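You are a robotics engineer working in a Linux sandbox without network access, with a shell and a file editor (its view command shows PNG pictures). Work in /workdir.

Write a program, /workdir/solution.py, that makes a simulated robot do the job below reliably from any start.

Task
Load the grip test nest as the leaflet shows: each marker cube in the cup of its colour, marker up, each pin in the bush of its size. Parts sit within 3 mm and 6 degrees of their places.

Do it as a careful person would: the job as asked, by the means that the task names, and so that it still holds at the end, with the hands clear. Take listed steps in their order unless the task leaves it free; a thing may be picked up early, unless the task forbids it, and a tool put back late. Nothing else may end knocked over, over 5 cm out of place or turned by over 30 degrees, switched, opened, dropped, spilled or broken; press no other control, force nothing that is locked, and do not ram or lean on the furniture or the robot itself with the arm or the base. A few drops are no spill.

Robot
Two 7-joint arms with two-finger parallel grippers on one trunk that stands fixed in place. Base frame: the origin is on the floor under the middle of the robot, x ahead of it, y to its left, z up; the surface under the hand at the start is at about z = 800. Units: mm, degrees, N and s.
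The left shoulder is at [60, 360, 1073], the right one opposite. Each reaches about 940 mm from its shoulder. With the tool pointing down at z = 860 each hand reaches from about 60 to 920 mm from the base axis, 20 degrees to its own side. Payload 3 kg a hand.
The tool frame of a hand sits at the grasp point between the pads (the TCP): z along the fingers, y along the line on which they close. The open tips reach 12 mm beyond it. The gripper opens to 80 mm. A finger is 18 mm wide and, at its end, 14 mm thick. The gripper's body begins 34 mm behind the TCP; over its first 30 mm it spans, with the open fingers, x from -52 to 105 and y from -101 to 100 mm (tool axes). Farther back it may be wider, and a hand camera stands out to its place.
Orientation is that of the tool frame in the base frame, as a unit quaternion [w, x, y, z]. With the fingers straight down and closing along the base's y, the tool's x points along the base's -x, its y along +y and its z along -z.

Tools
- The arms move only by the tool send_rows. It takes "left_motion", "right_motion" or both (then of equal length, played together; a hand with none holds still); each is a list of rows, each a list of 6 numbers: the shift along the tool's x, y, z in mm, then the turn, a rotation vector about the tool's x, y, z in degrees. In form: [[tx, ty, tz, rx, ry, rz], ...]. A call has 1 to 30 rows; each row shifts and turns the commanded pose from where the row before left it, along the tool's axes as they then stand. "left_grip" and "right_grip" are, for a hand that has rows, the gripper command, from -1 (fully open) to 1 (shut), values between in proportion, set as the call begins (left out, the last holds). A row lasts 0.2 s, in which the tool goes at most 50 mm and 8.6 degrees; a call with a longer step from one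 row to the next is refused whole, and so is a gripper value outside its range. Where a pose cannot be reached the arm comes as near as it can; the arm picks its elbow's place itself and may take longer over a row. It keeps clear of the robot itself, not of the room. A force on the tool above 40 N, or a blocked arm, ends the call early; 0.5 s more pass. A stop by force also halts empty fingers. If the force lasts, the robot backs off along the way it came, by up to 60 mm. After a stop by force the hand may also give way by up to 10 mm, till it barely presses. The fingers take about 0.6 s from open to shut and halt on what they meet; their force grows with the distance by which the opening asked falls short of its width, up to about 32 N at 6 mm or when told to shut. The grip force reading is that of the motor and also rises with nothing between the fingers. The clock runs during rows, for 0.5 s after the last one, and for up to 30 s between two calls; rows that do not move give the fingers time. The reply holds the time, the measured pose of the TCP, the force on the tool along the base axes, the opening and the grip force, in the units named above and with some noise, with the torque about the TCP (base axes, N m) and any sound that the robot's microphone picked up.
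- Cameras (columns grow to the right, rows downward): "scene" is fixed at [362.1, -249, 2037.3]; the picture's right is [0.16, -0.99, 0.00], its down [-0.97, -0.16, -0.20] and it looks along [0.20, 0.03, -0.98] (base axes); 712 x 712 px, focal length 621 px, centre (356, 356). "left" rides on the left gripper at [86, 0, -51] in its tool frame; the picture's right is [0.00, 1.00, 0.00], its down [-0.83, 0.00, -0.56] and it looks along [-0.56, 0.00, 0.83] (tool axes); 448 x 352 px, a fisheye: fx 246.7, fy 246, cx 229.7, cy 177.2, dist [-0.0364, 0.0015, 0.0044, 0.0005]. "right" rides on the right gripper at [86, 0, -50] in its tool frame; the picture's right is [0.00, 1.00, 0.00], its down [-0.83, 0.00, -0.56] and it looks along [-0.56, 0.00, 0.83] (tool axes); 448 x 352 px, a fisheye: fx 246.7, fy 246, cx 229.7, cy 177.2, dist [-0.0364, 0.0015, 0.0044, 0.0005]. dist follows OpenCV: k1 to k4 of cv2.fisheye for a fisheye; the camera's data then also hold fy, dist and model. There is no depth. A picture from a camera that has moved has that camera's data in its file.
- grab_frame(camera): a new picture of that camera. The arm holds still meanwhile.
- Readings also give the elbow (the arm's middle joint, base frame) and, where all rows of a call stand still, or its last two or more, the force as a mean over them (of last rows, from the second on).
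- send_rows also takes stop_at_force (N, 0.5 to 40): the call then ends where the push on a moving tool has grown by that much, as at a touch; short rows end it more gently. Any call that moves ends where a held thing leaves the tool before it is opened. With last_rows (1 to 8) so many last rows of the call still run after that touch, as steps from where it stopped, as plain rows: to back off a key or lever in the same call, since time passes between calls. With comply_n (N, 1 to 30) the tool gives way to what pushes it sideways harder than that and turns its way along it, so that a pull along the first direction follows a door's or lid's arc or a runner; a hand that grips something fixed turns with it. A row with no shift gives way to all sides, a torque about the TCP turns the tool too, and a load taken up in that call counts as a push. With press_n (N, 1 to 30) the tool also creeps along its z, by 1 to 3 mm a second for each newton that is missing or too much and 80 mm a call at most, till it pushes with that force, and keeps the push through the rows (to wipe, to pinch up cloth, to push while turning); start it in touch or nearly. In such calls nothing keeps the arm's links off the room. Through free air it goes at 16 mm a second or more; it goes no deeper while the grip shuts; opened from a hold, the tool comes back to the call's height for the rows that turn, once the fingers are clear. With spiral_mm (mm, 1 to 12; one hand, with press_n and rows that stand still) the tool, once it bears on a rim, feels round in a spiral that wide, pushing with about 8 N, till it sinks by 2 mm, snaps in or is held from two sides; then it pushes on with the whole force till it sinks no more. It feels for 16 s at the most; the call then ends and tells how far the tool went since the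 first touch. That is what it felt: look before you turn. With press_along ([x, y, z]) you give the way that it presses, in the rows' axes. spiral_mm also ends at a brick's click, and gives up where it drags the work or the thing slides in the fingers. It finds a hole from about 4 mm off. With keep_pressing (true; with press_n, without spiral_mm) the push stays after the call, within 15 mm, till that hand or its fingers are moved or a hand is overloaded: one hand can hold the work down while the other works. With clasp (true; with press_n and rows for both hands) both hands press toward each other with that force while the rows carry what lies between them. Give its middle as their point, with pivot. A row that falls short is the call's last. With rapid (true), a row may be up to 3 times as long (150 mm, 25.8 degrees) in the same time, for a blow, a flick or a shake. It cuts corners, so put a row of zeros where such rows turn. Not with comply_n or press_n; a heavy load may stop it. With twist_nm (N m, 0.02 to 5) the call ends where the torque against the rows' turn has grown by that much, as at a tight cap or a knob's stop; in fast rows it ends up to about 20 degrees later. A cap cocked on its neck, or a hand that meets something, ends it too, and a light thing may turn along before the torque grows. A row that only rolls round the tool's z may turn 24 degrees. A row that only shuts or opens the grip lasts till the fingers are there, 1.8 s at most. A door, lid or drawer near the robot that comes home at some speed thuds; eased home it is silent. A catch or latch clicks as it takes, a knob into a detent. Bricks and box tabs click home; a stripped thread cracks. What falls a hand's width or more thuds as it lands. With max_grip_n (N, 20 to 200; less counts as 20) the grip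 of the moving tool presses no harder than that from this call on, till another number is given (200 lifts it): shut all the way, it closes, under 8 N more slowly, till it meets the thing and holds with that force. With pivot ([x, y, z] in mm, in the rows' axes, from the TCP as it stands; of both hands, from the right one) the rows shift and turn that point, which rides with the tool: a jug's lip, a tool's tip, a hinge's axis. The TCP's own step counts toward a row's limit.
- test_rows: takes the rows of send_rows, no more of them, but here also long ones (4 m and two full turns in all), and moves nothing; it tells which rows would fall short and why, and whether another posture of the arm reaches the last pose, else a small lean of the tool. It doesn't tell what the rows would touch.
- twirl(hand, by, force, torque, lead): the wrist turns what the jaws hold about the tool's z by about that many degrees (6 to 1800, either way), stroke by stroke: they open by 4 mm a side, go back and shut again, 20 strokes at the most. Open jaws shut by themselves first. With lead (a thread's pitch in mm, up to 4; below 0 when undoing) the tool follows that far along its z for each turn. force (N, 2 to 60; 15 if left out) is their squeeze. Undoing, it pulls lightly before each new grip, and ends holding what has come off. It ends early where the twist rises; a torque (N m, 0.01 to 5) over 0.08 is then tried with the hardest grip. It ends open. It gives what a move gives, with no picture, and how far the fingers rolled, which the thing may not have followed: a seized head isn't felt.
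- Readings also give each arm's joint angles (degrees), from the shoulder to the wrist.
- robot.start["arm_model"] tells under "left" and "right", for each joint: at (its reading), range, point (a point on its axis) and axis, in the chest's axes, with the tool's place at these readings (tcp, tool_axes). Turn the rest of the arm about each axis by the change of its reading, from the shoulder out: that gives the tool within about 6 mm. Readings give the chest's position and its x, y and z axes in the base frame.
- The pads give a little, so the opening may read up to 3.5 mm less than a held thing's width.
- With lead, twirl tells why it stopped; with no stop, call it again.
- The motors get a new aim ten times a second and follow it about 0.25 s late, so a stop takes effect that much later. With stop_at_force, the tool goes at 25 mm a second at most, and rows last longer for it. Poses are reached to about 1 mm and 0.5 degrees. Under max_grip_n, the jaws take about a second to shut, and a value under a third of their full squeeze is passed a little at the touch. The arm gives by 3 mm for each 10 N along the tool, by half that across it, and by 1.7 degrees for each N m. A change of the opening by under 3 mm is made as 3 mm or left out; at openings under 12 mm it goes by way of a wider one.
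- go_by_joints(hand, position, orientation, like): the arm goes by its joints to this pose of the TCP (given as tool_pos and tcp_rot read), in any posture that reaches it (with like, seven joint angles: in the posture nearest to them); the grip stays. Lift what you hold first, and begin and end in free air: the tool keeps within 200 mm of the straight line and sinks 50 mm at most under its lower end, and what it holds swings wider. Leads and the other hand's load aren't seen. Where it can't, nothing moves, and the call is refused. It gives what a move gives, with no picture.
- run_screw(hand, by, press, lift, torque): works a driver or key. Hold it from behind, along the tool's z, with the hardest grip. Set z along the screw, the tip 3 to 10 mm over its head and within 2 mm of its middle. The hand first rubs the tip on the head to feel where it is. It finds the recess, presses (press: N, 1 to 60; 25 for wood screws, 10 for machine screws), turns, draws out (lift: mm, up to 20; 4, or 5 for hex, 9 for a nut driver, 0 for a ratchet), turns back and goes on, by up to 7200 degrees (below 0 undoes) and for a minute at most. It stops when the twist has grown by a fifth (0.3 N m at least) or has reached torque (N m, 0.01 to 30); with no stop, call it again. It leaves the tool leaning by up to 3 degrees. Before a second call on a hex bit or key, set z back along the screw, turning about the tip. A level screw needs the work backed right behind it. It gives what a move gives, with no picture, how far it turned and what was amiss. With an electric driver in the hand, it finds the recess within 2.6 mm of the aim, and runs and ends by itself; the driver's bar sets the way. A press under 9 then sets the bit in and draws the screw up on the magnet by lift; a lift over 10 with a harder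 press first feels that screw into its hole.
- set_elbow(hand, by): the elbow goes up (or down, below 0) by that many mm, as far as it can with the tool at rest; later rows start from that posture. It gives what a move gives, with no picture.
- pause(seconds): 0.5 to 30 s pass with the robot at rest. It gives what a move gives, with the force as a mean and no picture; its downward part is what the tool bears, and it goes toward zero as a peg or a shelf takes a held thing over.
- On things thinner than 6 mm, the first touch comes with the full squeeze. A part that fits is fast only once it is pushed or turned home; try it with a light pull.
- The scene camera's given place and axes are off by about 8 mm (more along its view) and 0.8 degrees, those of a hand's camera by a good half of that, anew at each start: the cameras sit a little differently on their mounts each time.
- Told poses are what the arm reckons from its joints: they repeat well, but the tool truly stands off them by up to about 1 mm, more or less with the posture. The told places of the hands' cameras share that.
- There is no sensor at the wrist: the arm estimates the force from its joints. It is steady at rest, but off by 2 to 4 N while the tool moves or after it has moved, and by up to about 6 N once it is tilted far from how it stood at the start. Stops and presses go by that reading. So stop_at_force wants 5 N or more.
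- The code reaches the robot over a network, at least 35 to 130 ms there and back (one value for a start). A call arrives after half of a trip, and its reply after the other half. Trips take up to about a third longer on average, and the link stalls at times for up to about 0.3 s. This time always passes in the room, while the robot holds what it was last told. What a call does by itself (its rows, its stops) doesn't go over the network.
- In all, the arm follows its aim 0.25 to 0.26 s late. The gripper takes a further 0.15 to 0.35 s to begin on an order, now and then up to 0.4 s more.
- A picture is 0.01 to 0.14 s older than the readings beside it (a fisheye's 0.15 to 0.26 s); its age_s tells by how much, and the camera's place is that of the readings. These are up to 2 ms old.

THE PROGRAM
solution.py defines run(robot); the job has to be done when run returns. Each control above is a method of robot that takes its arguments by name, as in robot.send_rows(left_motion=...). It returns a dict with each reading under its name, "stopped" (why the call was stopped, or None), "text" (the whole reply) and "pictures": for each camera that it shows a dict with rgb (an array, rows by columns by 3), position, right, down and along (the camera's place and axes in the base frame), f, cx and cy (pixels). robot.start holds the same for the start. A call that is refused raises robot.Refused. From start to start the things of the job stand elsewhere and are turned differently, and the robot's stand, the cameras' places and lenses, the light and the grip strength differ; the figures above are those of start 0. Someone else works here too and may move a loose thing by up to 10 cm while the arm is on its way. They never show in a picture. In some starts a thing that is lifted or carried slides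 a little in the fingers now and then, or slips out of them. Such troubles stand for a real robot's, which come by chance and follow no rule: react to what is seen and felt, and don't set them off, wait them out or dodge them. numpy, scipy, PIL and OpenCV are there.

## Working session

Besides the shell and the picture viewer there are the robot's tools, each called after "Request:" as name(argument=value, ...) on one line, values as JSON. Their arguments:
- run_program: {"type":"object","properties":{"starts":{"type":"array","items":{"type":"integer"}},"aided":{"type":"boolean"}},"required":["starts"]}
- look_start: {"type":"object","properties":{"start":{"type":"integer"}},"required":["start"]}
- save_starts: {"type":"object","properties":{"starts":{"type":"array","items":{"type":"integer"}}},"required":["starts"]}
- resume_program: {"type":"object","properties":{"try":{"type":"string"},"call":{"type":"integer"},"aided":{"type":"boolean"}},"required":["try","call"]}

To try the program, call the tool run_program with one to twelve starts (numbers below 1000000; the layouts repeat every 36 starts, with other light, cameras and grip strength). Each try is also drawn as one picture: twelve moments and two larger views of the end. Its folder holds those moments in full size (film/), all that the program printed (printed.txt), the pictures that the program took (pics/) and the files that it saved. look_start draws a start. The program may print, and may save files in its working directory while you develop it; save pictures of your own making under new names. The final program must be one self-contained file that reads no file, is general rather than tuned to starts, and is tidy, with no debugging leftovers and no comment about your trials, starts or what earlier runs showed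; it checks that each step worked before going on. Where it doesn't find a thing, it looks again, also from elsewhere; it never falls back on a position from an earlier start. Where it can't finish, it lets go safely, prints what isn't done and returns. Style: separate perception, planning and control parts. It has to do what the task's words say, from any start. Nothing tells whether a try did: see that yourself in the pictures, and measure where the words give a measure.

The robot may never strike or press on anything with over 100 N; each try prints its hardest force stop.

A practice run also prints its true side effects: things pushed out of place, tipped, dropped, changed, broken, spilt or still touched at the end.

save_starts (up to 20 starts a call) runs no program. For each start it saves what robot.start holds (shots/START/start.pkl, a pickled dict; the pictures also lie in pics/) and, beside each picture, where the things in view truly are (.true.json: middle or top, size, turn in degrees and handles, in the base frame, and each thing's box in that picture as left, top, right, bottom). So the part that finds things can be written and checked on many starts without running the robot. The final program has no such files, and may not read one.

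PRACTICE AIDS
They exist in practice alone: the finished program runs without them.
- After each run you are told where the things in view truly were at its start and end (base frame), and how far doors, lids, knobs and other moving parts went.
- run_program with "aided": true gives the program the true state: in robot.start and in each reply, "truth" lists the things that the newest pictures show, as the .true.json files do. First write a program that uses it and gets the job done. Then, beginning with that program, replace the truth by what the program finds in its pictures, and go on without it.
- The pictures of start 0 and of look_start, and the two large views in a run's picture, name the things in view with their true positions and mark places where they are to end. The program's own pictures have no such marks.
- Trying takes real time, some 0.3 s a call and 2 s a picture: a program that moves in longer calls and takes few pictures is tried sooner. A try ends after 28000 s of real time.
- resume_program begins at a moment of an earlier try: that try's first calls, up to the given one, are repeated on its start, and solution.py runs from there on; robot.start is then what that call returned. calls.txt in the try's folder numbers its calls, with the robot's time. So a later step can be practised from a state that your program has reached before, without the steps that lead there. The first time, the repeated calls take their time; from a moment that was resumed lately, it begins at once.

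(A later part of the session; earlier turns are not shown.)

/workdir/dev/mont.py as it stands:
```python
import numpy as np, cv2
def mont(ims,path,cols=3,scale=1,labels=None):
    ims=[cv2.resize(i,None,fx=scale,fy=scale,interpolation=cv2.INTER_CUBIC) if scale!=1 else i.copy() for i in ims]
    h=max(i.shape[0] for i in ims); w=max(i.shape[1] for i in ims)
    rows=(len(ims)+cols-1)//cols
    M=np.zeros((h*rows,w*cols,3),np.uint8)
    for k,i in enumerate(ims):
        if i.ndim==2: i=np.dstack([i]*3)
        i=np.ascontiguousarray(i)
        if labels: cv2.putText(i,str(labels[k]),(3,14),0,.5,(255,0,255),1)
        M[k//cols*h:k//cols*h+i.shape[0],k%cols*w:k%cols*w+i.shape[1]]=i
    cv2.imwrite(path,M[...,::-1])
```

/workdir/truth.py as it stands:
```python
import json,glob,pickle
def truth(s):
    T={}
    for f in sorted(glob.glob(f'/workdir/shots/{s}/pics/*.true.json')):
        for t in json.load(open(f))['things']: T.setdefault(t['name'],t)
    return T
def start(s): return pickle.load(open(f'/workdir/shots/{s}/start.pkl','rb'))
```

```bash
cd /workdir && cat src/c_view.py src/d_detect.py
```

```text
# ======================================================================================
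# Perception
# ======================================================================================


class Mount:
    """How a camera truly sits, relative to the place that is told for it."""

    def __init__(self):
        self.offset = np.eye(4)


class View:
    """One picture, balanced so that the bench is a neutral grey of 1, with its camera model."""

    def __init__(self, picture, mount, tool_from_camera=None, opening=80.0):
        axes = np.array([picture["right"], picture["down"], picture["along"]], float).T
        self.told = pose(picture["position"], Rotation.from_matrix(axes).as_matrix())
        self.mount, self.tool, self.hand = mount, None, Boxes()
        if tool_from_camera is not None:
            self.tool = self.told @ tool_from_camera
            self.hand = (PALM + fingers(opening)).grown(1.0).placed(self.tool)
        self.focal = np.array([picture["f"], picture.get("fy", picture["f"])])
        self.centre = np.array([picture["cx"], picture["cy"]])
        self.fisheye = picture["dist"] if picture.get("model") == "fisheye" else None
        self.rgb = picture["rgb"]
        image = cv2.GaussianBlur(self.rgb.astype(np.float32), (0, 0), 0.6)
        pixels = image[::4, ::4].reshape(-1, 3)
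        low, high = np.percentile(pixels.sum(1), (55, 85))
        grey = np.median(pixels[(pixels.sum(1) >= low) & (pixels.sum(1) <= high)], axis=0)
        self.image = image / np.maximum(grey, 1.0)

    @property
    def camera(self):
        return self.told @ self.mount.offset

    @property
    def eye(self):
        return pos(self.camera)

    def bend(self, angle):
        return np.polyval([*self.fisheye[::-1], 1.0], angle * angle)

    def project(self, points):
        local = (points - self.eye) @ rot(self.camera)
        if self.fisheye is None:
            return local[..., :2] / np.maximum(local[..., 2:], 1.0) * self.focal + self.centre
        radius = np.linalg.norm(local[..., :2], axis=-1, keepdims=True) + 1e-9
        angle = np.arctan2(radius, local[..., 2:])
        return local[..., :2] * angle * self.bend(angle) / radius * self.focal + self.centre

    def rays(self, pixels):
        plane = (np.asarray(pixels, float) - self.centre) / self.focal
        radius = np.linalg.norm(plane, axis=-1, keepdims=True) + 1e-9
        angle = np.arctan(radius)
        if self.fisheye is not None:
            for _ in range(6):
                angle = radius / self.bend(angle)
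        local = np.concatenate([plane * np.sin(angle) / radius, np.cos(angle)], axis=-1)
        return local @ rot(self.camera).T

    def on_level(self, pixels, z):
        """Where the rays of these pixels meet the level plane at height z."""
        rays = self.rays(pixels)
        return self.eye + rays * (z - self.eye[2]) / np.minimum(rays[..., 2:], -0.02)

    def within(self, pixels, margin=4):
        last = np.array(self.rgb.shape[1::-1]) - 1
        inside = ((pixels > margin) & (pixels < last - margin)).all(-1)
        if self.fisheye is not None:
            inside &= np.linalg.norm(pixels - self.centre, axis=-1) < 232 - margin
        return inside

    def sample(self, pixels, image=None):
        """The image at a two-dimensional array of pixels."""
        return cv2.remap(self.image if image is None else image, pixels.astype(np.float32), None,
                         cv2.INTER_LINEAR, borderMode=cv2.BORDER_CONSTANT)

    def chroma(self):
        """Hue and saturation of each pixel."""
        a, b = np.moveaxis(self.image @ HUE_AXES.T.astype(np.float32), 2, 0)
        return np.degrees(np.arctan2(b, a)), np.hypot(a, b) / (self.image.mean(2) + 0.1)

    def likeness(self, name):
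        """From 0 to 1, how much each pixel has the named thing's colour."""
        (hue, saturation), (middle, spread) = self.chroma, HUES[name]
        strong = np.clip((saturation - 0.14) / 0.16, 0.0, 1.0)
        return (strong * np.exp(-(wrap(hue - middle) / spread) ** 4)).astype(np.float32)

    def shows(self, points, others):
        """Which points are in the picture and hidden neither by the hand nor by the others."""
        return self.within(self.project(points)) & ~(self.hand + others).hide(points, self.eye)


def visible_edges(thing, place, view, others):
    own = Boxes() if thing.convex else thing.solid.grown(-0.3).placed(place)
    group = place_edges(thing.edges(transform(inverse(place), view.eye)), place)
    return pick_edges(group, view.shows(group.points, others + own))


# Edge samples matched in a picture: the model's points, the pixels found for them, the edges'
# normals in the picture, the trust in each, and how many samples were looked for.
Matches = namedtuple("Matches", "points pixels normals weights sought")


def match_edges(view, group, window):
    """Finds each model edge in the picture, within window pixels across it."""
    if not len(group.points):
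        return Matches(np.zeros((0, 3)), np.zeros((0, 2)), np.zeros((0, 2)), np.zeros(0), 0)
    pixels = view.project(group.points)
    along = unit(view.project(group.points + 0.1 * group.along) - pixels)
    normals = along[:, ::-1] * (1, -1)
    inward = view.project(group.points + 0.1 * group.inward) - pixels
    normals *= np.sign(np.sum(normals * inward, 1, keepdims=True) + 1e-12)
    steps = np.arange(-np.ceil(2 * window) - 2, np.ceil(2 * window) + 3) / 2
    track = pixels[:, None] + steps[:, None] * normals[:, None]
    profile = np.mean([view.sample(track + k * along[:, None]) for k in (-1.3, 0, 1.3)], axis=0)
    slope, steps = profile[:, 2:] - profile[:, :-2], steps[2:-2]
    response = np.where(group.contrast.any(1)[:, None],
                        np.einsum("nkc,nc->nk", slope, group.contrast),
                        np.sqrt(np.mean(slope ** 2, axis=2)))
    before, here, after = response[:, :-2], response[:, 1:-1], response[:, 2:]
    peaks = np.where((here > before) & (here >= after) & (here > 0.012), here, 0.0)
    best = (np.sqrt(peaks) * np.exp(-(steps / window) ** 2)).argmax(1)
    rows = np.arange(len(best))
    found = peaks[rows, best] > 0
    before, here, after = before[rows, best], here[rows, best], after[rows, best]
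    offset = steps[best] + 0.25 * (before - after) / np.minimum(before - 2 * here + after, -1e-9)
    return Matches(group.points[found], (pixels + offset[:, None] * normals)[found], normals[found],
                   np.minimum(here[found] / 0.05, 1.0), len(found))


def freedom(shift=30.0, lift=30.0, tilt=20.0, spin=20.0):
    """How far a fit may take a pose from its first guess, along and about the base axes."""
    return np.array([shift, shift, lift, tilt, tilt, spin])


ON_LEVEL = freedom(lift=0.05, tilt=0.01)
UPRIGHT = freedom(tilt=0.01)
TRACK = freedom(lift=1.0, tilt=0.2)
SHIFT_ONLY = freedom(tilt=0.2, spin=0.2)
ANY_WAY = freedom()
MOUNT_PLAY = np.array([4.0, 4.0, 4.0, 0.5, 0.5, 0.5])
COARSE, FINE = (8.0, 5.0, 3.0, 2.0, 1.5), (3.0, 2.0, 1.5)
PIXEL_NOISE, EDGE_BLEED = 0.5, 0.5

# A fitted pose, the share of the model's edges that the pictures confirm, and their number.
Fit = namedtuple("Fit", "pose share count")


def twist_between(a, b):
    return np.r_[pos(b) - pos(a), to_rotvec(rot(b) @ rot(a).T)]


def edge_errors(view, matches, points):
    """The pixel errors across the edges, and their gradients with respect to the points."""
    pixels = view.project(points)
    gradient = np.stack([np.sum((view.project(points + 0.05 * axis) - pixels) * matches.normals, 1)
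                         for axis in np.eye(3)], axis=1) / 0.05
    return np.sum((pixels - matches.pixels) * matches.normals, 1), gradient


def edge_equations(view, matches, points, centre, window):
    """Normal equations of the edge errors: for a twist of a thing, then of the camera's mount."""
    error, gradient = edge_errors(view, matches, points)
    about_thing = np.radians(np.cross(points - centre, gradient))
    about_eye = np.radians(np.cross(points - view.eye, gradient))
    jacobian = np.c_[gradient, about_thing, -gradient @ rot(view.told), -about_eye @ rot(view.told)]
    weight = matches.weights / (1 + (error / max(0.4, window / 3)) ** 2) / PIXEL_NOISE ** 2
    # Light and blur move all edges in or out alike, which must not count as size.
    common = weight @ jacobian / (weight.sum() + 1 / EDGE_BLEED ** 2)
    weighted = weight[:, None] * (jacobian - common)
    return weighted.T @ jacobian, -weighted.T @ error


def prior_equations(guesses, places, stiffness, mount):
    """Normal equations that hold each pose near its guess, and the mount's offset small."""
    normals = [stiffness.copy() for _ in places] + [np.diag(MOUNT_PLAY ** -2.0)]
    offsets = [twist_between(guess, place) for (_, guess), place in zip(guesses, places)]
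    offsets.append(twist_between(np.eye(4), (mount or Mount()).offset))
    right = np.concatenate([-normal @ offset for normal, offset in zip(normals, offsets)])
    for (thing, _), place, normal in zip(guesses, places, normals):
        if thing.round:  # a spin about its own axis doesn't show
            normal[3:, 3:] += 1e4 * np.outer(rot(place)[:, 2], rot(place)[:, 2])
    return block_diag(*normals), right


def match_all(things, places, views, others, window):
    """For each thing in each view: its index, the view, the matches, their points in its axes."""
    sightings = []
    for (index, thing), view in itertools.product(enumerate(things), views):
        rest = Boxes.join(t.solid.placed(p) for t, p in zip(things, places) if t is not thing)
        group = visible_edges(thing, places[index], view, others + rest)
        matches = match_edges(view, group, window)
        sightings.append((index, view, matches, transform(inverse(places[index]), matches.points)))
    return sightings


def graded(places, sightings):
    """The fits for these poses."""
    confirmed, sought = np.zeros((2, len(places)))
    for index, view, matches, local in sightings:
        error = edge_errors(view, matches, transform(places[index], local))[0]
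        error -= np.clip(np.median(error), -EDGE_BLEED, EDGE_BLEED) if len(error) else 0.0
        confirmed[index] += np.sum(np.minimum(2 * matches.weights, 1.0) * (np.abs(error) < 1.0))
        sought[index] += matches.sought
    return list(map(Fit, places, confirmed / np.maximum(sought, 1), confirmed))


def fit_together(guesses, views, others, play, windows=COARSE, mount=None, axes=np.eye(3)):
    """Fits things, given as (thing, pose) pairs, to the views; also their mount, if given.

    play is the freedom of each pose along and about the given axes.
    """
    things, places = zip(*guesses)
    whiten = np.kron(np.eye(2), axes.T) / play[:, None]
    for window in windows:
        sightings = match_all(things, places, views, others, window)
        for _ in range(3):
            normal, right = prior_equations(guesses, places, whiten.T @ whiten, mount)
            for index, view, matches, local in sightings:
                points = transform(places[index], local)
                a, b = edge_equations(view, matches, points, pos(places[index]), window)
                unknowns = np.r_[6 * index:6 * index + 6, -6:0][:12 if mount else 6]
                normal[np.ix_(unknowns, unknowns)] += a[:len(unknowns), :len(unknowns)]
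                right[unknowns] += b[:len(unknowns)]
            *steps, mount_step = np.linalg.solve(normal, right).reshape(-1, 6)
            places = [nudged(place, step) for place, step in zip(places, steps)]
            if mount:
                mount.offset = nudged(mount.offset, mount_step)
    return graded(places, sightings)


def nudged(place, twist):
    return pose(pos(place) + twist[:3], from_rotvec(twist[3:]) @ rot(place))


def fit(thing, guess, views, others, play, windows=COARSE, axes=np.eye(3)):
    return fit_together([(thing, guess)], views, others, play, windows, axes=axes)[0]


# ---- First guesses from a whole picture ----

MARKER_CONTRAST = 0.2  # between the white and the black cells, at the least


def marker_corners(view, marker):
    """The corners, in pixels, of each place where the picture shows this marker."""
    zoom = 3 if view.fisheye is None else 2
    codes = cv2.aruco.Dictionary.getByteListFromBits(marker.bits)
    settings = cv2.aruco.DetectorParameters()
    settings.adaptiveThreshWinSizeMin, settings.adaptiveThreshWinSizeMax = 11, 51
    settings.adaptiveThreshWinSizeStep = 20
    settings.polygonalApproxAccuracyRate = 0.06
    settings.minMarkerDistanceRate = 0.02
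    settings.errorCorrectionRate = 1.0
    settings.perspectiveRemoveIgnoredMarginPerCell = 0.25
    settings.perspectiveRemovePixelPerCell = 8
    detector = cv2.aruco.ArucoDetector(cv2.aruco.Dictionary(codes, len(marker.bits), 2), settings)
    grey = cv2.resize(view.rgb.min(2), None, fx=zoom, fy=zoom, interpolation=cv2.INTER_CUBIC)
    return [(corners[0] + 0.5) / zoom - 0.5 for corners in detector.detectMarkers(grey)[0]]


def rigid_match(local, seen):
    """The level pose that lays the local points on the seen ones."""
    a, b = local - local.mean(0), seen - seen.mean(0)
    yaw = np.degrees(np.arctan2(np.sum(np.cross(a, b)[:, 2]), np.sum(a[:, :2] * b[:, :2])))
    return pose(seen.mean(0) - turn(Z, yaw) @ local.mean(0), turn(Z, yaw))


def level_markers(view, marker, z):
    """Poses of the marker, taken to lie level at height z."""
    spots = [view.on_level(corners, z) for corners in marker_corners(view, marker)]
    sides = [np.linalg.norm(spot - np.roll(spot, 1, axis=0), axis=1) for spot in spots]
    return [rigid_match(marker.corners, spot) for spot, side in zip(spots, sides)
            if np.abs(side / marker.side - 1).max() < 0.3]


def free_markers(view, marker):
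    """Poses of the marker, however it lies; each sighting allows two."""
    places = []
    for corners in marker_corners(view, marker):
        rays = view.rays(corners)
        facing = pose(view.eye, turn_onto(Z, unit(rays.mean(0))))
        local = rays @ rot(facing)
        _, turns, shifts, _ = cv2.solvePnPGeneric(
            marker.corners.astype(float), np.ascontiguousarray(local[:, :2] / local[:, 2:]),
            np.eye(3), None, flags=cv2.SOLVEPNP_IPPE_SQUARE)
        places += [facing @ pose(t.ravel(), cv2.Rodrigues(r)[0]) for r, t in zip(turns, shifts)]
    return places


def level_grid(centre, reach, step, z):
    """A square of points at height z; rows run along y and columns along x."""
    steps = np.arange(-reach, reach + step / 2, step)
    return np.stack(np.broadcast_arrays(centre[0] + steps, centre[1] + steps[:, None], z), axis=-1)


def nest_guess(view, nest):
    """The pose that puts a ring of each cup's colour where that cup belongs."""
    step, centre = 4.0, view.on_level(view.centre, TABLE_Z)
    reach = 700.0 if view.fisheye is None else 360.0
    radius = np.linalg.norm(level_grid((0, 0), 40, step, 0), axis=2)
    ring, off = (radius > 19) & (radius < 32), (radius < 12) | (radius > 36)
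    kernel = (ring / ring.sum() - 0.6 * off / off.sum()).astype(np.float32)
    rings = {}
    for name, (_, _, floor, _) in nest.CUPS.items():
        grid = level_grid(centre, reach, step, floor + nest.CUP_DEPTH)
        from_above = view.sample(view.project(grid), view.likeness(name))
        rings[name] = np.clip(cv2.filter2D(from_above, -1, kernel), 0, 0.45)
    best = (-1.0, None)
    for yaw in np.arange(0.0, 360.0, 3.0):
        total = 0.0
        for name, plane in rings.items():
            dx, dy, _ = turn(Z, yaw) @ pos(nest.cup(name)) / step
            total += cv2.warpAffine(plane, np.float32([[1, 0, -dx], [0, 1, -dy]]), plane.shape)
        x, y, _ = grid[np.unravel_index(total.argmax(), total.shape)]
        best = max(best, (total.max(), flat(x, y, TABLE_Z, yaw)), key=lambda entry: entry[0])
    return best[1]


def colour_patches(view, name, z, known=Boxes()):
    """Patches of a part's colour and size, as points at height z, but not on the known solids."""
    mask = view.likeness(name) > 0.5
    if len(known.halves) and len(rows):
        mask[rows, columns] = ~known.hide(view.on_level(np.c_[columns, rows], TABLE_Z), view.eye)
    mask = cv2.morphologyEx(mask.astype(np.uint8), cv2.MORPH_OPEN, np.ones((2, 2), np.uint8))
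    count, labels = cv2.connectedComponents(mask)
    patches = []
    for label in range(1, count):
        points = view.on_level(np.argwhere(labels == label)[:, ::-1], z)
        distance = np.linalg.norm(points.mean(0) - view.eye)
        area = len(points) * (distance / view.focal[0]) ** 2
        if 120 < area < 4500 and len(points) >= 25 and (view.fisheye is None or distance < 650):
            patches.append(points)
    return sorted(patches, key=len, reverse=True)[:8]


def colour_peaks(name, spot, views):
    """The two points round and above a spot at which the views agree best on that colour."""
    points = spot + np.mgrid[-72:73:6, -72:73:6, 0:61:6].reshape(3, -1).T
    score = np.zeros(len(points), np.float32)
    for view in views:
        share = cv2.GaussianBlur(view.likeness(name), (0, 0), 9.0)
        score += np.sqrt(view.sample(view.project(points)[None], share)[0])
    first = points[score.argmax()]
    elsewhere = np.linalg.norm((points - first)[:, :2], axis=1) > 30.0
    return [first, points[(score * elsewhere).argmax()]]


def changed_spots(view, earlier, z):
    """Where something of a part's size has come or gone between two pictures.

    Returns points at height z, each with its strength as a multiple of the pictures' grain.
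    """
    change = view.image - earlier.image
    detail = cv2.GaussianBlur(change, (0, 0), 1.0) - cv2.GaussianBlur(change, (0, 0), 8.0)
    detail = np.abs(detail).max(2)
    strength = cv2.GaussianBlur(np.minimum(detail, 0.15), (0, 0), 5.0)
    grain = np.median(strength) + 1e-4
    peaks = (strength == cv2.dilate(strength, np.ones((25, 25)))) & (strength > 1.8 * grain)
    spots = []
    for row, column in np.argwhere(peaks):
        weights = np.zeros_like(detail)
        near = np.s_[max(row - 20, 0):row + 21, max(column - 20, 0):column + 21]
        weights[near] = np.clip(detail[near] - 0.3 * strength[row, column] - grain, 1e-6, 0.1)
        moments = cv2.moments(weights)
        middle = np.array([moments["m10"], moments["m01"]]) / moments["m00"]
        spots.append((view.on_level(middle, z), strength[row, column] / grain))
    return spots


def marker_contrast(cube, place, views, others):
    """How much brighter the marker's white cells are than its black ones; None if out of sight."""
    points = transform(place, cube.marker.centres + cube.HALF * Z)
    contrasts = []
    for view in views:
        facing = unit(view.eye - points.mean(0)) @ rot(place)[:, 2]
        if facing > 0.28 and view.shows(points, others).mean() > 0.6:
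            values = view.sample(view.project(points)[None])[0].min(1)
            contrasts.append(values[cube.marker.white].mean() - values[~cube.marker.white].mean())
    return max(contrasts, default=None)


def with_marker(cube, place, views, others):
    """Of the 24 poses that fill the same room, the one that has the marker where it is.

    A marker that shows nowhere stays on its face if that is hidden, or else is taken to be below.
    """
    def evidence(candidate):
        contrast = marker_contrast(cube, candidate, views, others)
        if contrast is None:
            contrast = MARKER_CONTRAST - 0.02 * rot(candidate)[2, 2]
        return contrast + 0.05 * np.allclose(candidate, place)
    return max(place @ pose(rotation=Rotation.create_group("O").as_matrix()), key=evidence)


def streakiness(pin, places, views):
    """For a pin at each pose, how much more the views vary across it than along it."""
    along, across = np.meshgrid(np.linspace(-28, 28, 15), np.linspace(-0.85, 0.85, 9) * pin.radius)
    centres, axes, scores = pos(places)[:, None], rot(places)[:, None, :, 2], []
    for view in views:
        sides = unit(np.cross(axes, view.eye - centres))
        points = centres + along.reshape(-1, 1) * axes + across.reshape(-1, 1) * sides
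        values = view.sample(view.project(points)).mean(2).reshape(-1, *along.shape)
        steps_across, steps_along = (np.abs(np.diff(values, axis=k)).mean((1, 2)) for k in (1, 2))
        scores.append(steps_across - steps_along)
    return np.mean(scores, axis=0)


def streak_guess(pin, spot, views):
    """The pose near a spot that lays a fallen pin along the clearest highlights."""
    rng, count = np.random.default_rng(0), 6000
    headings, slopes = rng.uniform(0, 360, count), 60 * rng.random(count) ** 3
    places = pose(spot + rng.uniform((-30, -30, -12), (30, 30, 35), (count, 3)),
                  turn(Z, headings) @ turn(X, 90 - slopes))
    for scale in (4.0, 2.8, 2.0, 1.2, 0.8):
        leaders = places[np.argsort(-streakiness(pin, places, views))[:30]]
        parents, moves = np.repeat(leaders, 20, axis=0), rng.normal(0, scale, (2, 600, 3))
        children = pose(pos(parents) + moves[0], from_rotvec(2 * moves[1]) @ rot(parents))
        places = np.r_[leaders, children]
    return places[streakiness(pin, places, views).argmax()]


def block_guesses(view, block, stored):
    """Poses of the pin block that put its coloured pins on patches of their colours."""
    z = TABLE_Z + block.FLOOR + 44.0
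    spots = {pin.name: [patch.mean(0) for patch in colour_patches(view, pin.name, z)]
             for pin in stored if pin.name in HUES}
    holes = {name: np.array([block.HOLES[name], 0.0, z - TABLE_Z]) for name in spots}
    if len(spots) == 2:
        local = np.array(list(holes.values()))
        span = np.linalg.norm(local[0] - local[1])
        return [rigid_match(local, np.array([a, b])) for a, b in itertools.product(*spots.values())
                if abs(np.linalg.norm(a - b) - span) < 14]
    return [pose(spot, turn(Z, yaw)) @ pose(-holes[name])
            for name in spots for spot in spots[name][:3] for yaw in range(0, 360, 12)]


def fits(thing, guesses, views, others, play, keep=3, windows=COARSE, axes=np.eye(3)):
    """Tries each guess briefly and fits the likeliest in full."""
    if len(guesses) > keep:
        brief = (windows[0], 3.0)
        trials = [fit(thing, guess, views, others, play, brief, axes) for guess in guesses]
        guesses = [trial.pose for trial in sorted(trials, key=merit, reverse=True)[:keep]]
    return [fit(thing, guess, views, others, play, windows, axes) for guess in guesses]


def merit(result):
    """A fit's share of confirmed edges, lessened where few of them were in sight."""
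    return 0.0 if result is None else result.share * result.count / (result.count + 6.0)


def best_of(results, thing=None, views=()):
    """The best of the fits, or None; for a pin it counts that its highlights run along it."""
    def evidence(result):
        streaks = streakiness(thing, result.pose[None], views)[0] if isinstance(thing, Pin) else 0.0
        return merit(result) + 2.0 * max(streaks, 0.0)
    return max(results, key=evidence, default=None)
```

Request:
run_program(starts=[113,114])

```text
start 113: the program ran to its end; ended at 2198 s after 948 calls; force stops 0; side effects: none; picture: runs/024_start113/film.png
truly, at the start (base frame, mm): grip test nest middle [667.0, -203.0, 827.0], turned -82.0 degrees; blue marker cube middle [757.0, -695.0, 819.0], turned -93.0 degrees; green marker cube middle [729.0, 83.0, 827.0], turned -85.0 degrees; orange marker cube middle [794.0, 89.0, 827.0], turned -85.0 degrees; red marker cube middle [723.0, 149.0, 827.0], turned -86.0 degrees; yellow marker cube middle [789.0, 155.0, 827.0], turned -86.0 degrees; copper pin middle [737.0, 288.0, 836.0], turned -115.0 degrees; steel pin middle [755.0, 326.0, 836.0], turned -115.0 degrees; brass pin middle [773.0, 364.0, 836.0], turned -115.0 degrees; chequered calibration board middle [605.0, 335.0, 807.0], turned -86.0 degrees; pin block middle [755.0, 326.0, 815.0], turned -115.0 degrees; parts scale tare button middle [564.0, 485.0, 819.0], slid to -0.0 (shut 0.0, open 2.0); parts scale middle [650.0, 540.0, 809.0], turned -90.0 degrees; blank sheet middle [692.0, -228.0, 800.0], its own corners [[543.0, -123.0, 800.0], [543.0, -333.0, 800.0], [840.0, -333.0, 800.0], [840.0, -123.0, 800.0]], 100% lying open; cube rack middle [761.0, 86.0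, 811.0], turned -85.0 degrees; red stop button middle [935.0, 245.0, 870.0], slid to 0.0 (shut 0.0, open 8.0)
truly, at the end (base frame, mm): grip test nest middle [668.0, -205.0, 827.0], turned -83.0 degrees; blue marker cube middle [642.0, -208.0, 861.0], turned -38.0 degrees; green marker cube middle [575.0, -155.0, 831.0], turned -68.0 degrees; orange marker cube middle [590.0, -276.0, 831.0], turned -113.0 degrees; red marker cube middle [711.0, -261.0, 845.0], turned -83.0 degrees; yellow marker cube middle [696.0, -141.0, 845.0], turned -53.0 degrees; copper pin middle [763.0, -133.0, 838.0], turned 172.0 degrees; steel pin middle [770.0, -193.0, 838.0], turned 158.0 degrees; brass pin middle [773.0, 364.0, 836.0], turned -115.0 degrees; parts scale tare button middle [564.0, 485.0, 819.0], slid to -0.0 (shut 0.0, open 2.0)
truly, parts that move: parts scale tare button slides from 0 (shut) to 2 (open) mm: -0 at the start, -0 to -0 on the way, -0 at the end; red stop button slides from 0 (shut) to 8 (open) mm: 0 at the start, 0 to 0 on the way, 0 at the end; clamp wheel turns from 0 (shut) to 360 (open) degrees: 350 at the start, 350 to 350 on the way, 350 at the end; console power switch turns from -12 (shut) to 12 (open) degrees: 12 at the start, 12 to 12 on the way, 12 at the end; scan button slides from 0 (shut) to 3 (open) mm: -0 at the start, -0 to -0 on the way, -0 at the end; calibrate button slides from 0 (shut) to 3 (open) mm: -0 at the start, -0 to -0 on the way, -0 at the end; clear button slides from 0 (shut) to 3 (open) mm: -0 at the start, -0 to -0 on the way, -0 at the end; camera dial turns from -45 (shut) to 45 (open) degrees: -45 at the start, -45 to -45 on the way, -45 at the end
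brass: it was not found
brass: it was not found
brass: it was not found
Not done. Not in the nest: brass.

start 114: the program ran to its end; ended at 496 s after 264 calls; force stops 0; side effects: none; picture: runs/024_start114/film.png
truly, at the start (base frame, mm): grip test nest middle [653.0, -266.0, 827.0], turned -70.0 degrees; blue marker cube middle [757.0, -745.0, 819.0], turned -93.0 degrees; green marker cube middle [697.0, 47.0, 827.0], turned -73.0 degrees; orange marker cube middle [760.0, 66.0, 827.0], turned -73.0 degrees; red marker cube middle [678.0, 110.0, 827.0], turned -74.0 degrees; yellow marker cube middle [741.0, 129.0, 827.0], turned -74.0 degrees; copper pin middle [792.0, 228.0, 836.0], turned -92.0 degrees; steel pin middle [793.0, 270.0, 836.0], turned -92.0 degrees; brass pin middle [795.0, 312.0, 836.0], turned -92.0 degrees; chequered calibration board middle [605.0, 285.0, 807.0], turned -86.0 degrees; blank sheet middle [692.0, -278.0, 800.0], its own corners [[543.0, -173.0, 800.0], [543.0, -383.0, 800.0], [840.0, -383.0, 800.0], [840.0, -173.0, 800.0]], 100% lying open; parts scale tare button middle [564.0, 435.0, 819.0], slid to -0.0 (shut 0.0, open 2.0); pin block middle [793.0, 270.0, 815.0], turned -92.0 degrees; parts scale middle [650.0, 490.0, 809.0], turned -90.0 degrees; cube rack middle [729.0, 56.0, 811.0], turned -73.0 degrees; nest leaflet middle [1005.0, -335.0, 933.0], turned -90.0 degrees
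truly, at the end (base frame, mm): grip test nest middle [652.0, -269.0, 827.0], turned -70.0 degrees; blue marker cube middle [627.0, -277.0, 861.0], turned -25.0 degrees; green marker cube middle [549.0, -241.0, 831.0], turned -55.0 degrees; orange marker cube middle [591.0, -356.0, 831.0], turned -100.0 degrees; red marker cube middle [706.0, -315.0, 845.0], turned -70.0 degrees; yellow marker cube middle [665.0, -200.0, 845.0], turned -40.0 degrees; copper pin middle [728.0, -178.0, 838.0], turned -69.0 degrees; steel pin middle [748.0, -234.0, 838.0], turned -100.0 degrees; brass pin middle [768.0, -291.0, 838.0], turned -160.0 degrees; parts scale tare button middle [564.0, 435.0, 819.0], slid to -0.0 (shut 0.0, open 2.0)
truly, parts that move: parts scale tare button slides from 0 (shut) to 2 (open) mm: -0 at the start, -0 to -0 on the way, -0 at the end; red stop button slides from 0 (shut) to 8 (open) mm: 0 at the start, 0 to 0 on the way, 0 at the end; console power switch turns from -12 (shut) to 12 (open) degrees: 12 at the start, 12 to 12 on the way, 12 at the end; scan button slides from 0 (shut) to 3 (open) mm: -0 at the start, -0 to -0 on the way, -0 at the end; calibrate button slides from 0 (shut) to 3 (open) mm: -0 at the start, -0 to -0 on the way, -0 at the end; clear button slides from 0 (shut) to 3 (open) mm: -0 at the start, -0 to -0 on the way, -0 at the end; camera dial turns from -45 (shut) to 45 (open) degrees: -45 at the start, -45 to -45 on the way, -45 at the end
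All parts are in the nest.
```

```bash
cd /workdir && cat dev/util.py | head -90; sed -n 405,472p runs/023_start25/log.txt | cut -c1-200; ls runs/024_start113 runs/024_start113/pics | head -80
```

```text
import sys,pickle,os; sys.path.insert(0,os.environ.get('CORE_DIR','/workdir')); sys.path.insert(0,'/workdir/dev')
from core import *
from mont import mont
from truth import truth,start
np.set_printoptions(suppress=True,precision=2,linewidth=160)
def tool_of(r,h):
    q=r[h+'_tcp_rot']; return pose(r[h+'_tool_pos'],Rotation.from_quat([*q[1:],q[0]]).as_matrix())
def load(path,M):
    S=pickle.load(open(path,'rb'))
    return [View(s[2]['pictures'][s[1]],M[s[1]],*((inverse(View(s[2]['pictures'][s[1]],Mount()).told)@tool_of(s[3],s[1]),s[3][s[1]+'_width']) if s[1]!='scene' else ())) for s in S]
def mounts(): return {k:Mount() for k in ('left','right','scene')}
def draw(view,items,others=Boxes(),k=2,crop=None):
    im=cv2.resize(view.rgb,None,fx=k,fy=k,interpolation=cv2.INTER_CUBIC); allp=[]
    for t,p in items:
        rest=Boxes.join(u.solid.placed(q) for u,q in items if u is not t)
        g=visible_edges(t,p,view,others+rest); m=match_edges(view,g,1.5)
        for q in view.project(g.points): cv2.circle(im,tuple(((q+.5)*k-.5).round().astype(int).tolist()),1,(255,0,255),-1); allp.append(q)
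        for q in m.pixels: cv2.circle(im,tuple(((q+.5)*k-.5).round().astype(int).tolist()),1,(0,255,255),-1)
    if crop and allp:
        c=(np.mean(allp,0)*k).astype(int); x=int(np.clip(c[0]-crop//2,0,im.shape[1]-crop)); y=int(np.clip(c[1]-crop//2,0,im.shape[0]-crop)); im=im[y:y+crop,x:x+crop]
    return im
def desc(T): return '%s yaw %.2f tilt %.2f'%(pos(T),yaw_of(T),angle_between(rot(T)[:,2],Z))
def wire(im,view,boxes,k,col=(0,255,0)):
    for F,h in zip(boxes.frames,boxes.halves):
        for ax in range(3):
            i,j=[a for a in range(3) if a!=ax]
            for si in (1,-1):
                for sj in (1,-1):
                    P=np.zeros((30,3)); P[:,ax]=np.linspace(-h[ax],h[ax],30); P[:,i]=si*h[i]; P[:,j]=sj*h[j]
                    q=view.project(transform(F,P)); ok=view.within(q,0)
                    q=((q+.5)*k-.5).round().astype(int)
                    for a in range(29):
                        if ok[a] and ok[a+1]: cv2.line(im,tuple(q[a].tolist()),tuple(q[a+1].tolist()),col,1)
    return im
def big(view,k): return cv2.resize(view.rgb,None,fx=k,fy=k,interpolation=cv2.INTER_CUBIC)
import glob,re
def run_dir(n): return '/workdir/runs/%03d_start%d'%n if isinstance(n,tuple) else glob.glob('/workdir/runs/%03d_*'%n)[0]
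def load_rec(n):
    d=run_dir(n); S,C=pickle.load(open(d+'/rec.pkl','rb')); M=mounts(); cam=None
    for l in open(d+'/log.txt'):
        m=re.match(r'#\d+ pic (\w+)',l)
        if m: cam=m.group(1)
        m=re.match(r'\s+calib (\w+) \[(.*)\]',l)
        if m: M['scene' if m.group(1)=='scene' else cam].offset=nudged(np.eye(4),np.array(m.group(2).split(),float))
    tfc={h:inverse(View(S['pictures'][h],Mount()).told)@tool_of(S,h) for h in HANDS}; V={}; last=S
    for i,(name,k,r) in enumerate(C,1):
        if name=='grab_frame':
            c=k['camera']; V[i]=View(r['pictures'][c],M[c],*((tfc[c],last[c+'_width']) if c!='scene' else ())); V[i].cam=c
        elif isinstance(r,dict) and 'clock' in r: last=r
    return V,M

def calls(n): return pickle.load(open(run_dir(n)+'/rec.pkl','rb'))[1]
def loglines(n): return open(run_dir(n)+'/log.txt').read().split('\n')
def nums(s): return np.array(re.findall(r'-?\d+\.?\d*',s),float)
   sight nest 1 [ 603.83 -400.49  800.  ] y-111.8 t0.0 m0.73 n145 d [-0.23  0.93 -0.45 -0.11  0.03 -0.1 ] 0.1s
   sight rack 1 [638.32 -97.1  800.  ] y-107.7 t0.0 m0.62 n133 d [ 0.32 -0.78  0.18  0.   -0.    0.08] 0.5s
   sight pin block 1 none  0.3s
PLAN copper right cost 5.3 open 33 0.4s
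#267 471s r 30 [686.9, 11.9, 956.7] [-177.2   24.5    0.2] w 33.5 F [-0.5, 1.0, -1.8] q [  25   30    7  100  -29   31 -130] ['right_grip']  
#268 473s r 8 [765.2, 146.8, 921.2] [-131.9   30.     0.1] w 33.5 F [-0.1, -1.1, -2.5] q [  18   63   29   58  -26   35 -185] ['right_grip']  
#269 pic right
   sight pin block 1 [767.96 188.86 799.75] y-86.9 t0.3 m0.60 n97 d [ 4.57  0.81 -0.25 -0.32  0.07 -0.25] 0.2s
   sight copper 1 [770.23 146.5  835.87] y-86.9 t0.0 m0.57 n26 d [-0.04 -0.62 -0.11  0.31 -0.03 -0.  ] 0.0s
#270 475s r 4 [770.1, 146.9, 905.3] [-131.9   30.1    0.1] w 33.5 F [-1.6, 1.6, -0.7] q [  19   66   29   56  -26   35 -185]   
#271 479s r 18 [770.3, 146.9, 849.3] [-131.9   30.1    0.1] w 33.5 F [-0.1, 0.1, -0.9] q [  20   72   28   52  -27   32 -186] ['stop_at_force']  
#272 482s r 6 [770.5, 146.9, 849.6] [-131.9   30.1    0.1] w 20.7 F [0.1, 0.0, -0.8] q [  20   72   28   52  -27   32 -186] ['right_grip']  
#273 483s r 5 [770.1, 146.8, 886.1] [-131.9   30.1    0.1] w 20.7 F [-0.4, 0.2, -4.5] q [  19   68   29   55  -26   34 -185]   
PLACE copper seat=True cost 1.4 [ 721.41 -383.63  838.54] y38.3 t0.1
#274 test right hand would fall short: row 7, 8, 9, 10, 11, 12, 13, 14 (row 7: the arm is stretched; short by 4.0 mm and 4.0 degrees; another posture of the arm reaches the last pose)
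#276 490s r 30 [647.3, -136.1, 916.6] [18.6 30.4  0.2] w 20.7 F [0.4, -1.6, -5.3] q [ 35  46 -21  73  13  94  -5]   
#277 495s r 22 [676.2, -295.0, 943.4] [-131.6   30.2   -0.1] w 20.7 F [1.0, 0.4, -3.4] q [ 43  21 -40 121  65  36  86]   
#278 497s r 4 [676.9, -295.5, 943.5] [-131.8   30.2    0.1] w 28.5 F [0.2, -0.9, -2.5] q [ 42  21 -40 121  65  36  86] ['right_grip']  
INJECT drop copper nestside [ 676.9 -295.5  943.5]
#279 499s r 6 [677.0, -295.3, 943.2] [-131.7   30.1    0.1] w 0.0 F [0.5, -0.2, -1.0] q [ 42  21 -40 121  65  36  86] ['right_grip']  
SETBACK it slipped out of the fingers
#281 503s r 17 [319.0, -618.2, 1120.5] [-30.1   0.1  -0.1] w 0.0 F [-1.3, -0.2, -1.3] q [ 16 -54 -47 142 -36  84  19]   
#282 505s r 0 [320.3, -619.7, 1120.2] [-29.8  -0.1   0.2] w 0.0 F [-1.8, -0.9, -1.1] q [-19 -37 -22 144 -14  72  -2] ['hand', 'position', 'orientation', 'like']  
#283 pic scene
   sight bench 1 [ 832.94 -753.7   800.  ] y-90.2 t0.0 m0.92 n72 d [-0.   -0.01  0.    0.   -0.   -0.01] 0.0s
   sight nest 1 [ 603.82 -400.51  800.  ] y-111.8 t0.0 m0.73 n145 d [-0.23  0.91 -0.45 -0.11  0.03 -0.09] 0.1s
   sight rack 1 [638.25 -97.17 800.  ] y-107.7 t0.0 m0.64 n137 d [ 0.24 -0.85  0.18  0.   -0.    0.09] 0.5s
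   sight pin block 1 none  1.3s
#285 510s r 12 [574.1, -372.1, 981.0] [-44.6   0.3  -0. ] w 80.0 F [-1.1, -1.6, -2.4] q [ -2   1   1 132   0  48  43] ['right_grip']  
#286 pic right
#288 514s r 14 [569.6, -426.1, 979.8] [35.6  0.  -0. ] w 80.0 F [-1.6, 0.5, -1.1] q [ -6   1  -2 132   0  47 -43] ['right_grip']  
#289 pic right
   sight nest 2 [ 603.51 -400.63  799.85] y-111.8 t0.1 m0.76 n291 d [-0.55  0.79 -0.6  -0.17  0.14 -0.14] 0.3s
   sight blue 2 [ 580.57 -390.22  861.15] y-66.9 t0.8 m0.83 n132 d [ 0.48  0.17 -0.23 -0.25 -0.26 -0.01] 0.2s
   marker blue same 0.72630996 0.72630996
   CHECK blue [1.1  0.89]
   sight nest 2 [ 603.5  -400.63  799.86] y-111.8 t0.1 m0.77 n293 d [-0.    0.    0.01  0.    0.01  0.  ] 0.3s
   sight yellow 2 [ 660.33 -356.41  844.88] y-82.1 t0.6 m0.91 n154 d [ 1.33  0.44 -0.71  0.04 -0.79 -0.04] 0.2s
   marker yellow same 0.60002065 0.60002065
   CHECK yellow [1.34 0.76]
   sight nest 2 [ 603.49 -400.62  799.83] y-111.8 t0.1 m0.77 n294 d [-0.01  0.01 -0.02 -0.01 -0.01  0.01] 0.3s
   sight red 2 [ 615.33 -470.05  844.63] y-111.6 t0.5 m0.88 n147 d [ 0.9  -0.11 -1.17  0.77  0.14  0.52] 0.2s
   marker red same 0.63552314 0.63552314
   CHECK red [1.53 0.67]
   sight nest 2 [ 603.5  -400.63  799.87] y-111.8 t0.1 m0.77 n293 d [ 0.01 -0.01  0.04  0.    0.   -0.01] 0.3s
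   sight green 2 [ 546.62 -311.14  831.1 ] y-97.1 t0.6 m0.93 n131 d [ 0.23  0.13  0.12 -0.19 -0.31 -0.07] 0.2s
   marker green same 0.78066087 0.78066087
   CHECK green [0.95 0.72]
   sight nest 2 [ 603.5  -400.63  799.83] y-111.8 t0.1 m0.77 n294 d [ 0.   -0.   -0.04 -0.01 -0.01  0.  ] 0.3s
   sight orange 2 [ 500.42 -424.29  830.96] y-141.6 t0.1 m0.92 n141 d [-0.01 -0.23 -0.58 -0.86  0.17 -0.05] 0.2s
   marker orange same 0.69826424 0.69826424
   CHECK orange [0.78 0.26]
#291 520s r 12 [319.2, -620.3, 1119.3] [-30.1  -0.1   0.1] w 80.0 F [2.7, -1.4, -3.1] q [-30 -35 -13 144  -8  70  -8]   
#292 521s r 0 [319.8, -619.7, 1120.3] [-30.   -0.1   0.1] w 80.0 F [0.9, -0.7, -1.9] q [-19 -37 -22 144 -14  72  -2] ['hand', 'position', 'orientation', 'like']  
#293 pic scene
   sight bench 1 [ 832.94 -753.7   800.  ] y-90.1 t0.0 m0.92 n72 d [-0.   -0.01  0.    0.   -0.    0.  ] 0.0s
   sight nest 1 [ 603.81 -400.56  800.  ] y-111.8 t0.0 m0.71 n141 d [ 0.31  0.07  0.17  0.06 -0.11  0.05] 2.0s
   sight rack 1 [638.29 -97.06 800.  ] y-107.6 t0.0 m0.61 n131 d [ 0.28 -0.74  0.18  0.   -0.    0.11] 0.5s
   sight pin block 1 [ 639.57 -425.81  800.  ] y-113.8 t0.0 m0.53 n87 d [-128.39 -614.67    0.25    0.3    -0.15  -26.91] 1.5s
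   LEADS [[677.0, -295.0], [721.0, -383.0], [623.0, -464.0], [499.0, -437.0], [694.0, -342.0], [659.0, -152.0], [577.0, -294.0], [781.0, -160.0]]
#295 529s r 15 [651.9, -260.6, 957.6] [-54.    0.3   0. ] w 80.0 F [-2.3, -1.1, -1.6] q [  2  16   8 114  -2  49  65] ['right_grip']  
#296 pic right
#298 532s r 11 [634.6, -300.1, 957.8] [ 6.  -0.  -0.1] w 80.0 F [-2.0, 0.8, -1.8] q [ -6  13  13 120  -4  48   2] ['right_grip']  
#299 pic right
#301 536s r 11 [659.7, -333.6, 957.6] [66.2  0.2  0.1] w 80.0 F [-1.3, -1.1, -1.3] q [-14  17  18 114  -7  50 -59] ['right_grip']  
#302 pic right
   sight nest 3 [ 603.23 -400.17  799.98] y-111.9 t0.0 m0.85 n384 d [-0.27  0.46  0.15  0.06 -0.11 -0.08] 0.4s
   sight pin block 3 none  4.3s
runs/024_start113:
calls.txt
film
film.png
pics
printed.txt
solution.py

runs/024_start113/pics:
000_left.json
000_left.png
000_right.json
000_right.png
000_scene.json
000_scene.png
006_scene.json
006_scene.png
009_right.json
009_right.png
013_right.json
013_right.png
016_right.json
016_right.png
020_right.json
020_right.png
023_right.json
023_right.png
027_right.json
027_right.png
034_left.json
034_left.png
040_right.json
040_right.png
044_right.json
044_right.png
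047_right.json
047_right.png
055_left.json
055_left.png
059_left.json
059_left.png
062_left.json
062_left.png
068_scene.json
068_scene.png
069_scene.json
069_scene.png
072_right.json
072_right.png
082_right.json
082_right.png
084_right.json
084_right.png
089_right.json
089_right.png
093_scene.json
093_scene.png
096_left.json
096_left.png
1001_left.json
1001_left.png
1004_left.json
1004_left.png
1007_left.json
1007_left.png
1010_left.json
1010_left.png
105_left.json
105_left.png
108_left.json
108_left.png
117_left.json
117_left.png
122_scene.json
122_scene.png
125_right.json
125_right.png
133_right.json
133_right.png
136_right.json
```

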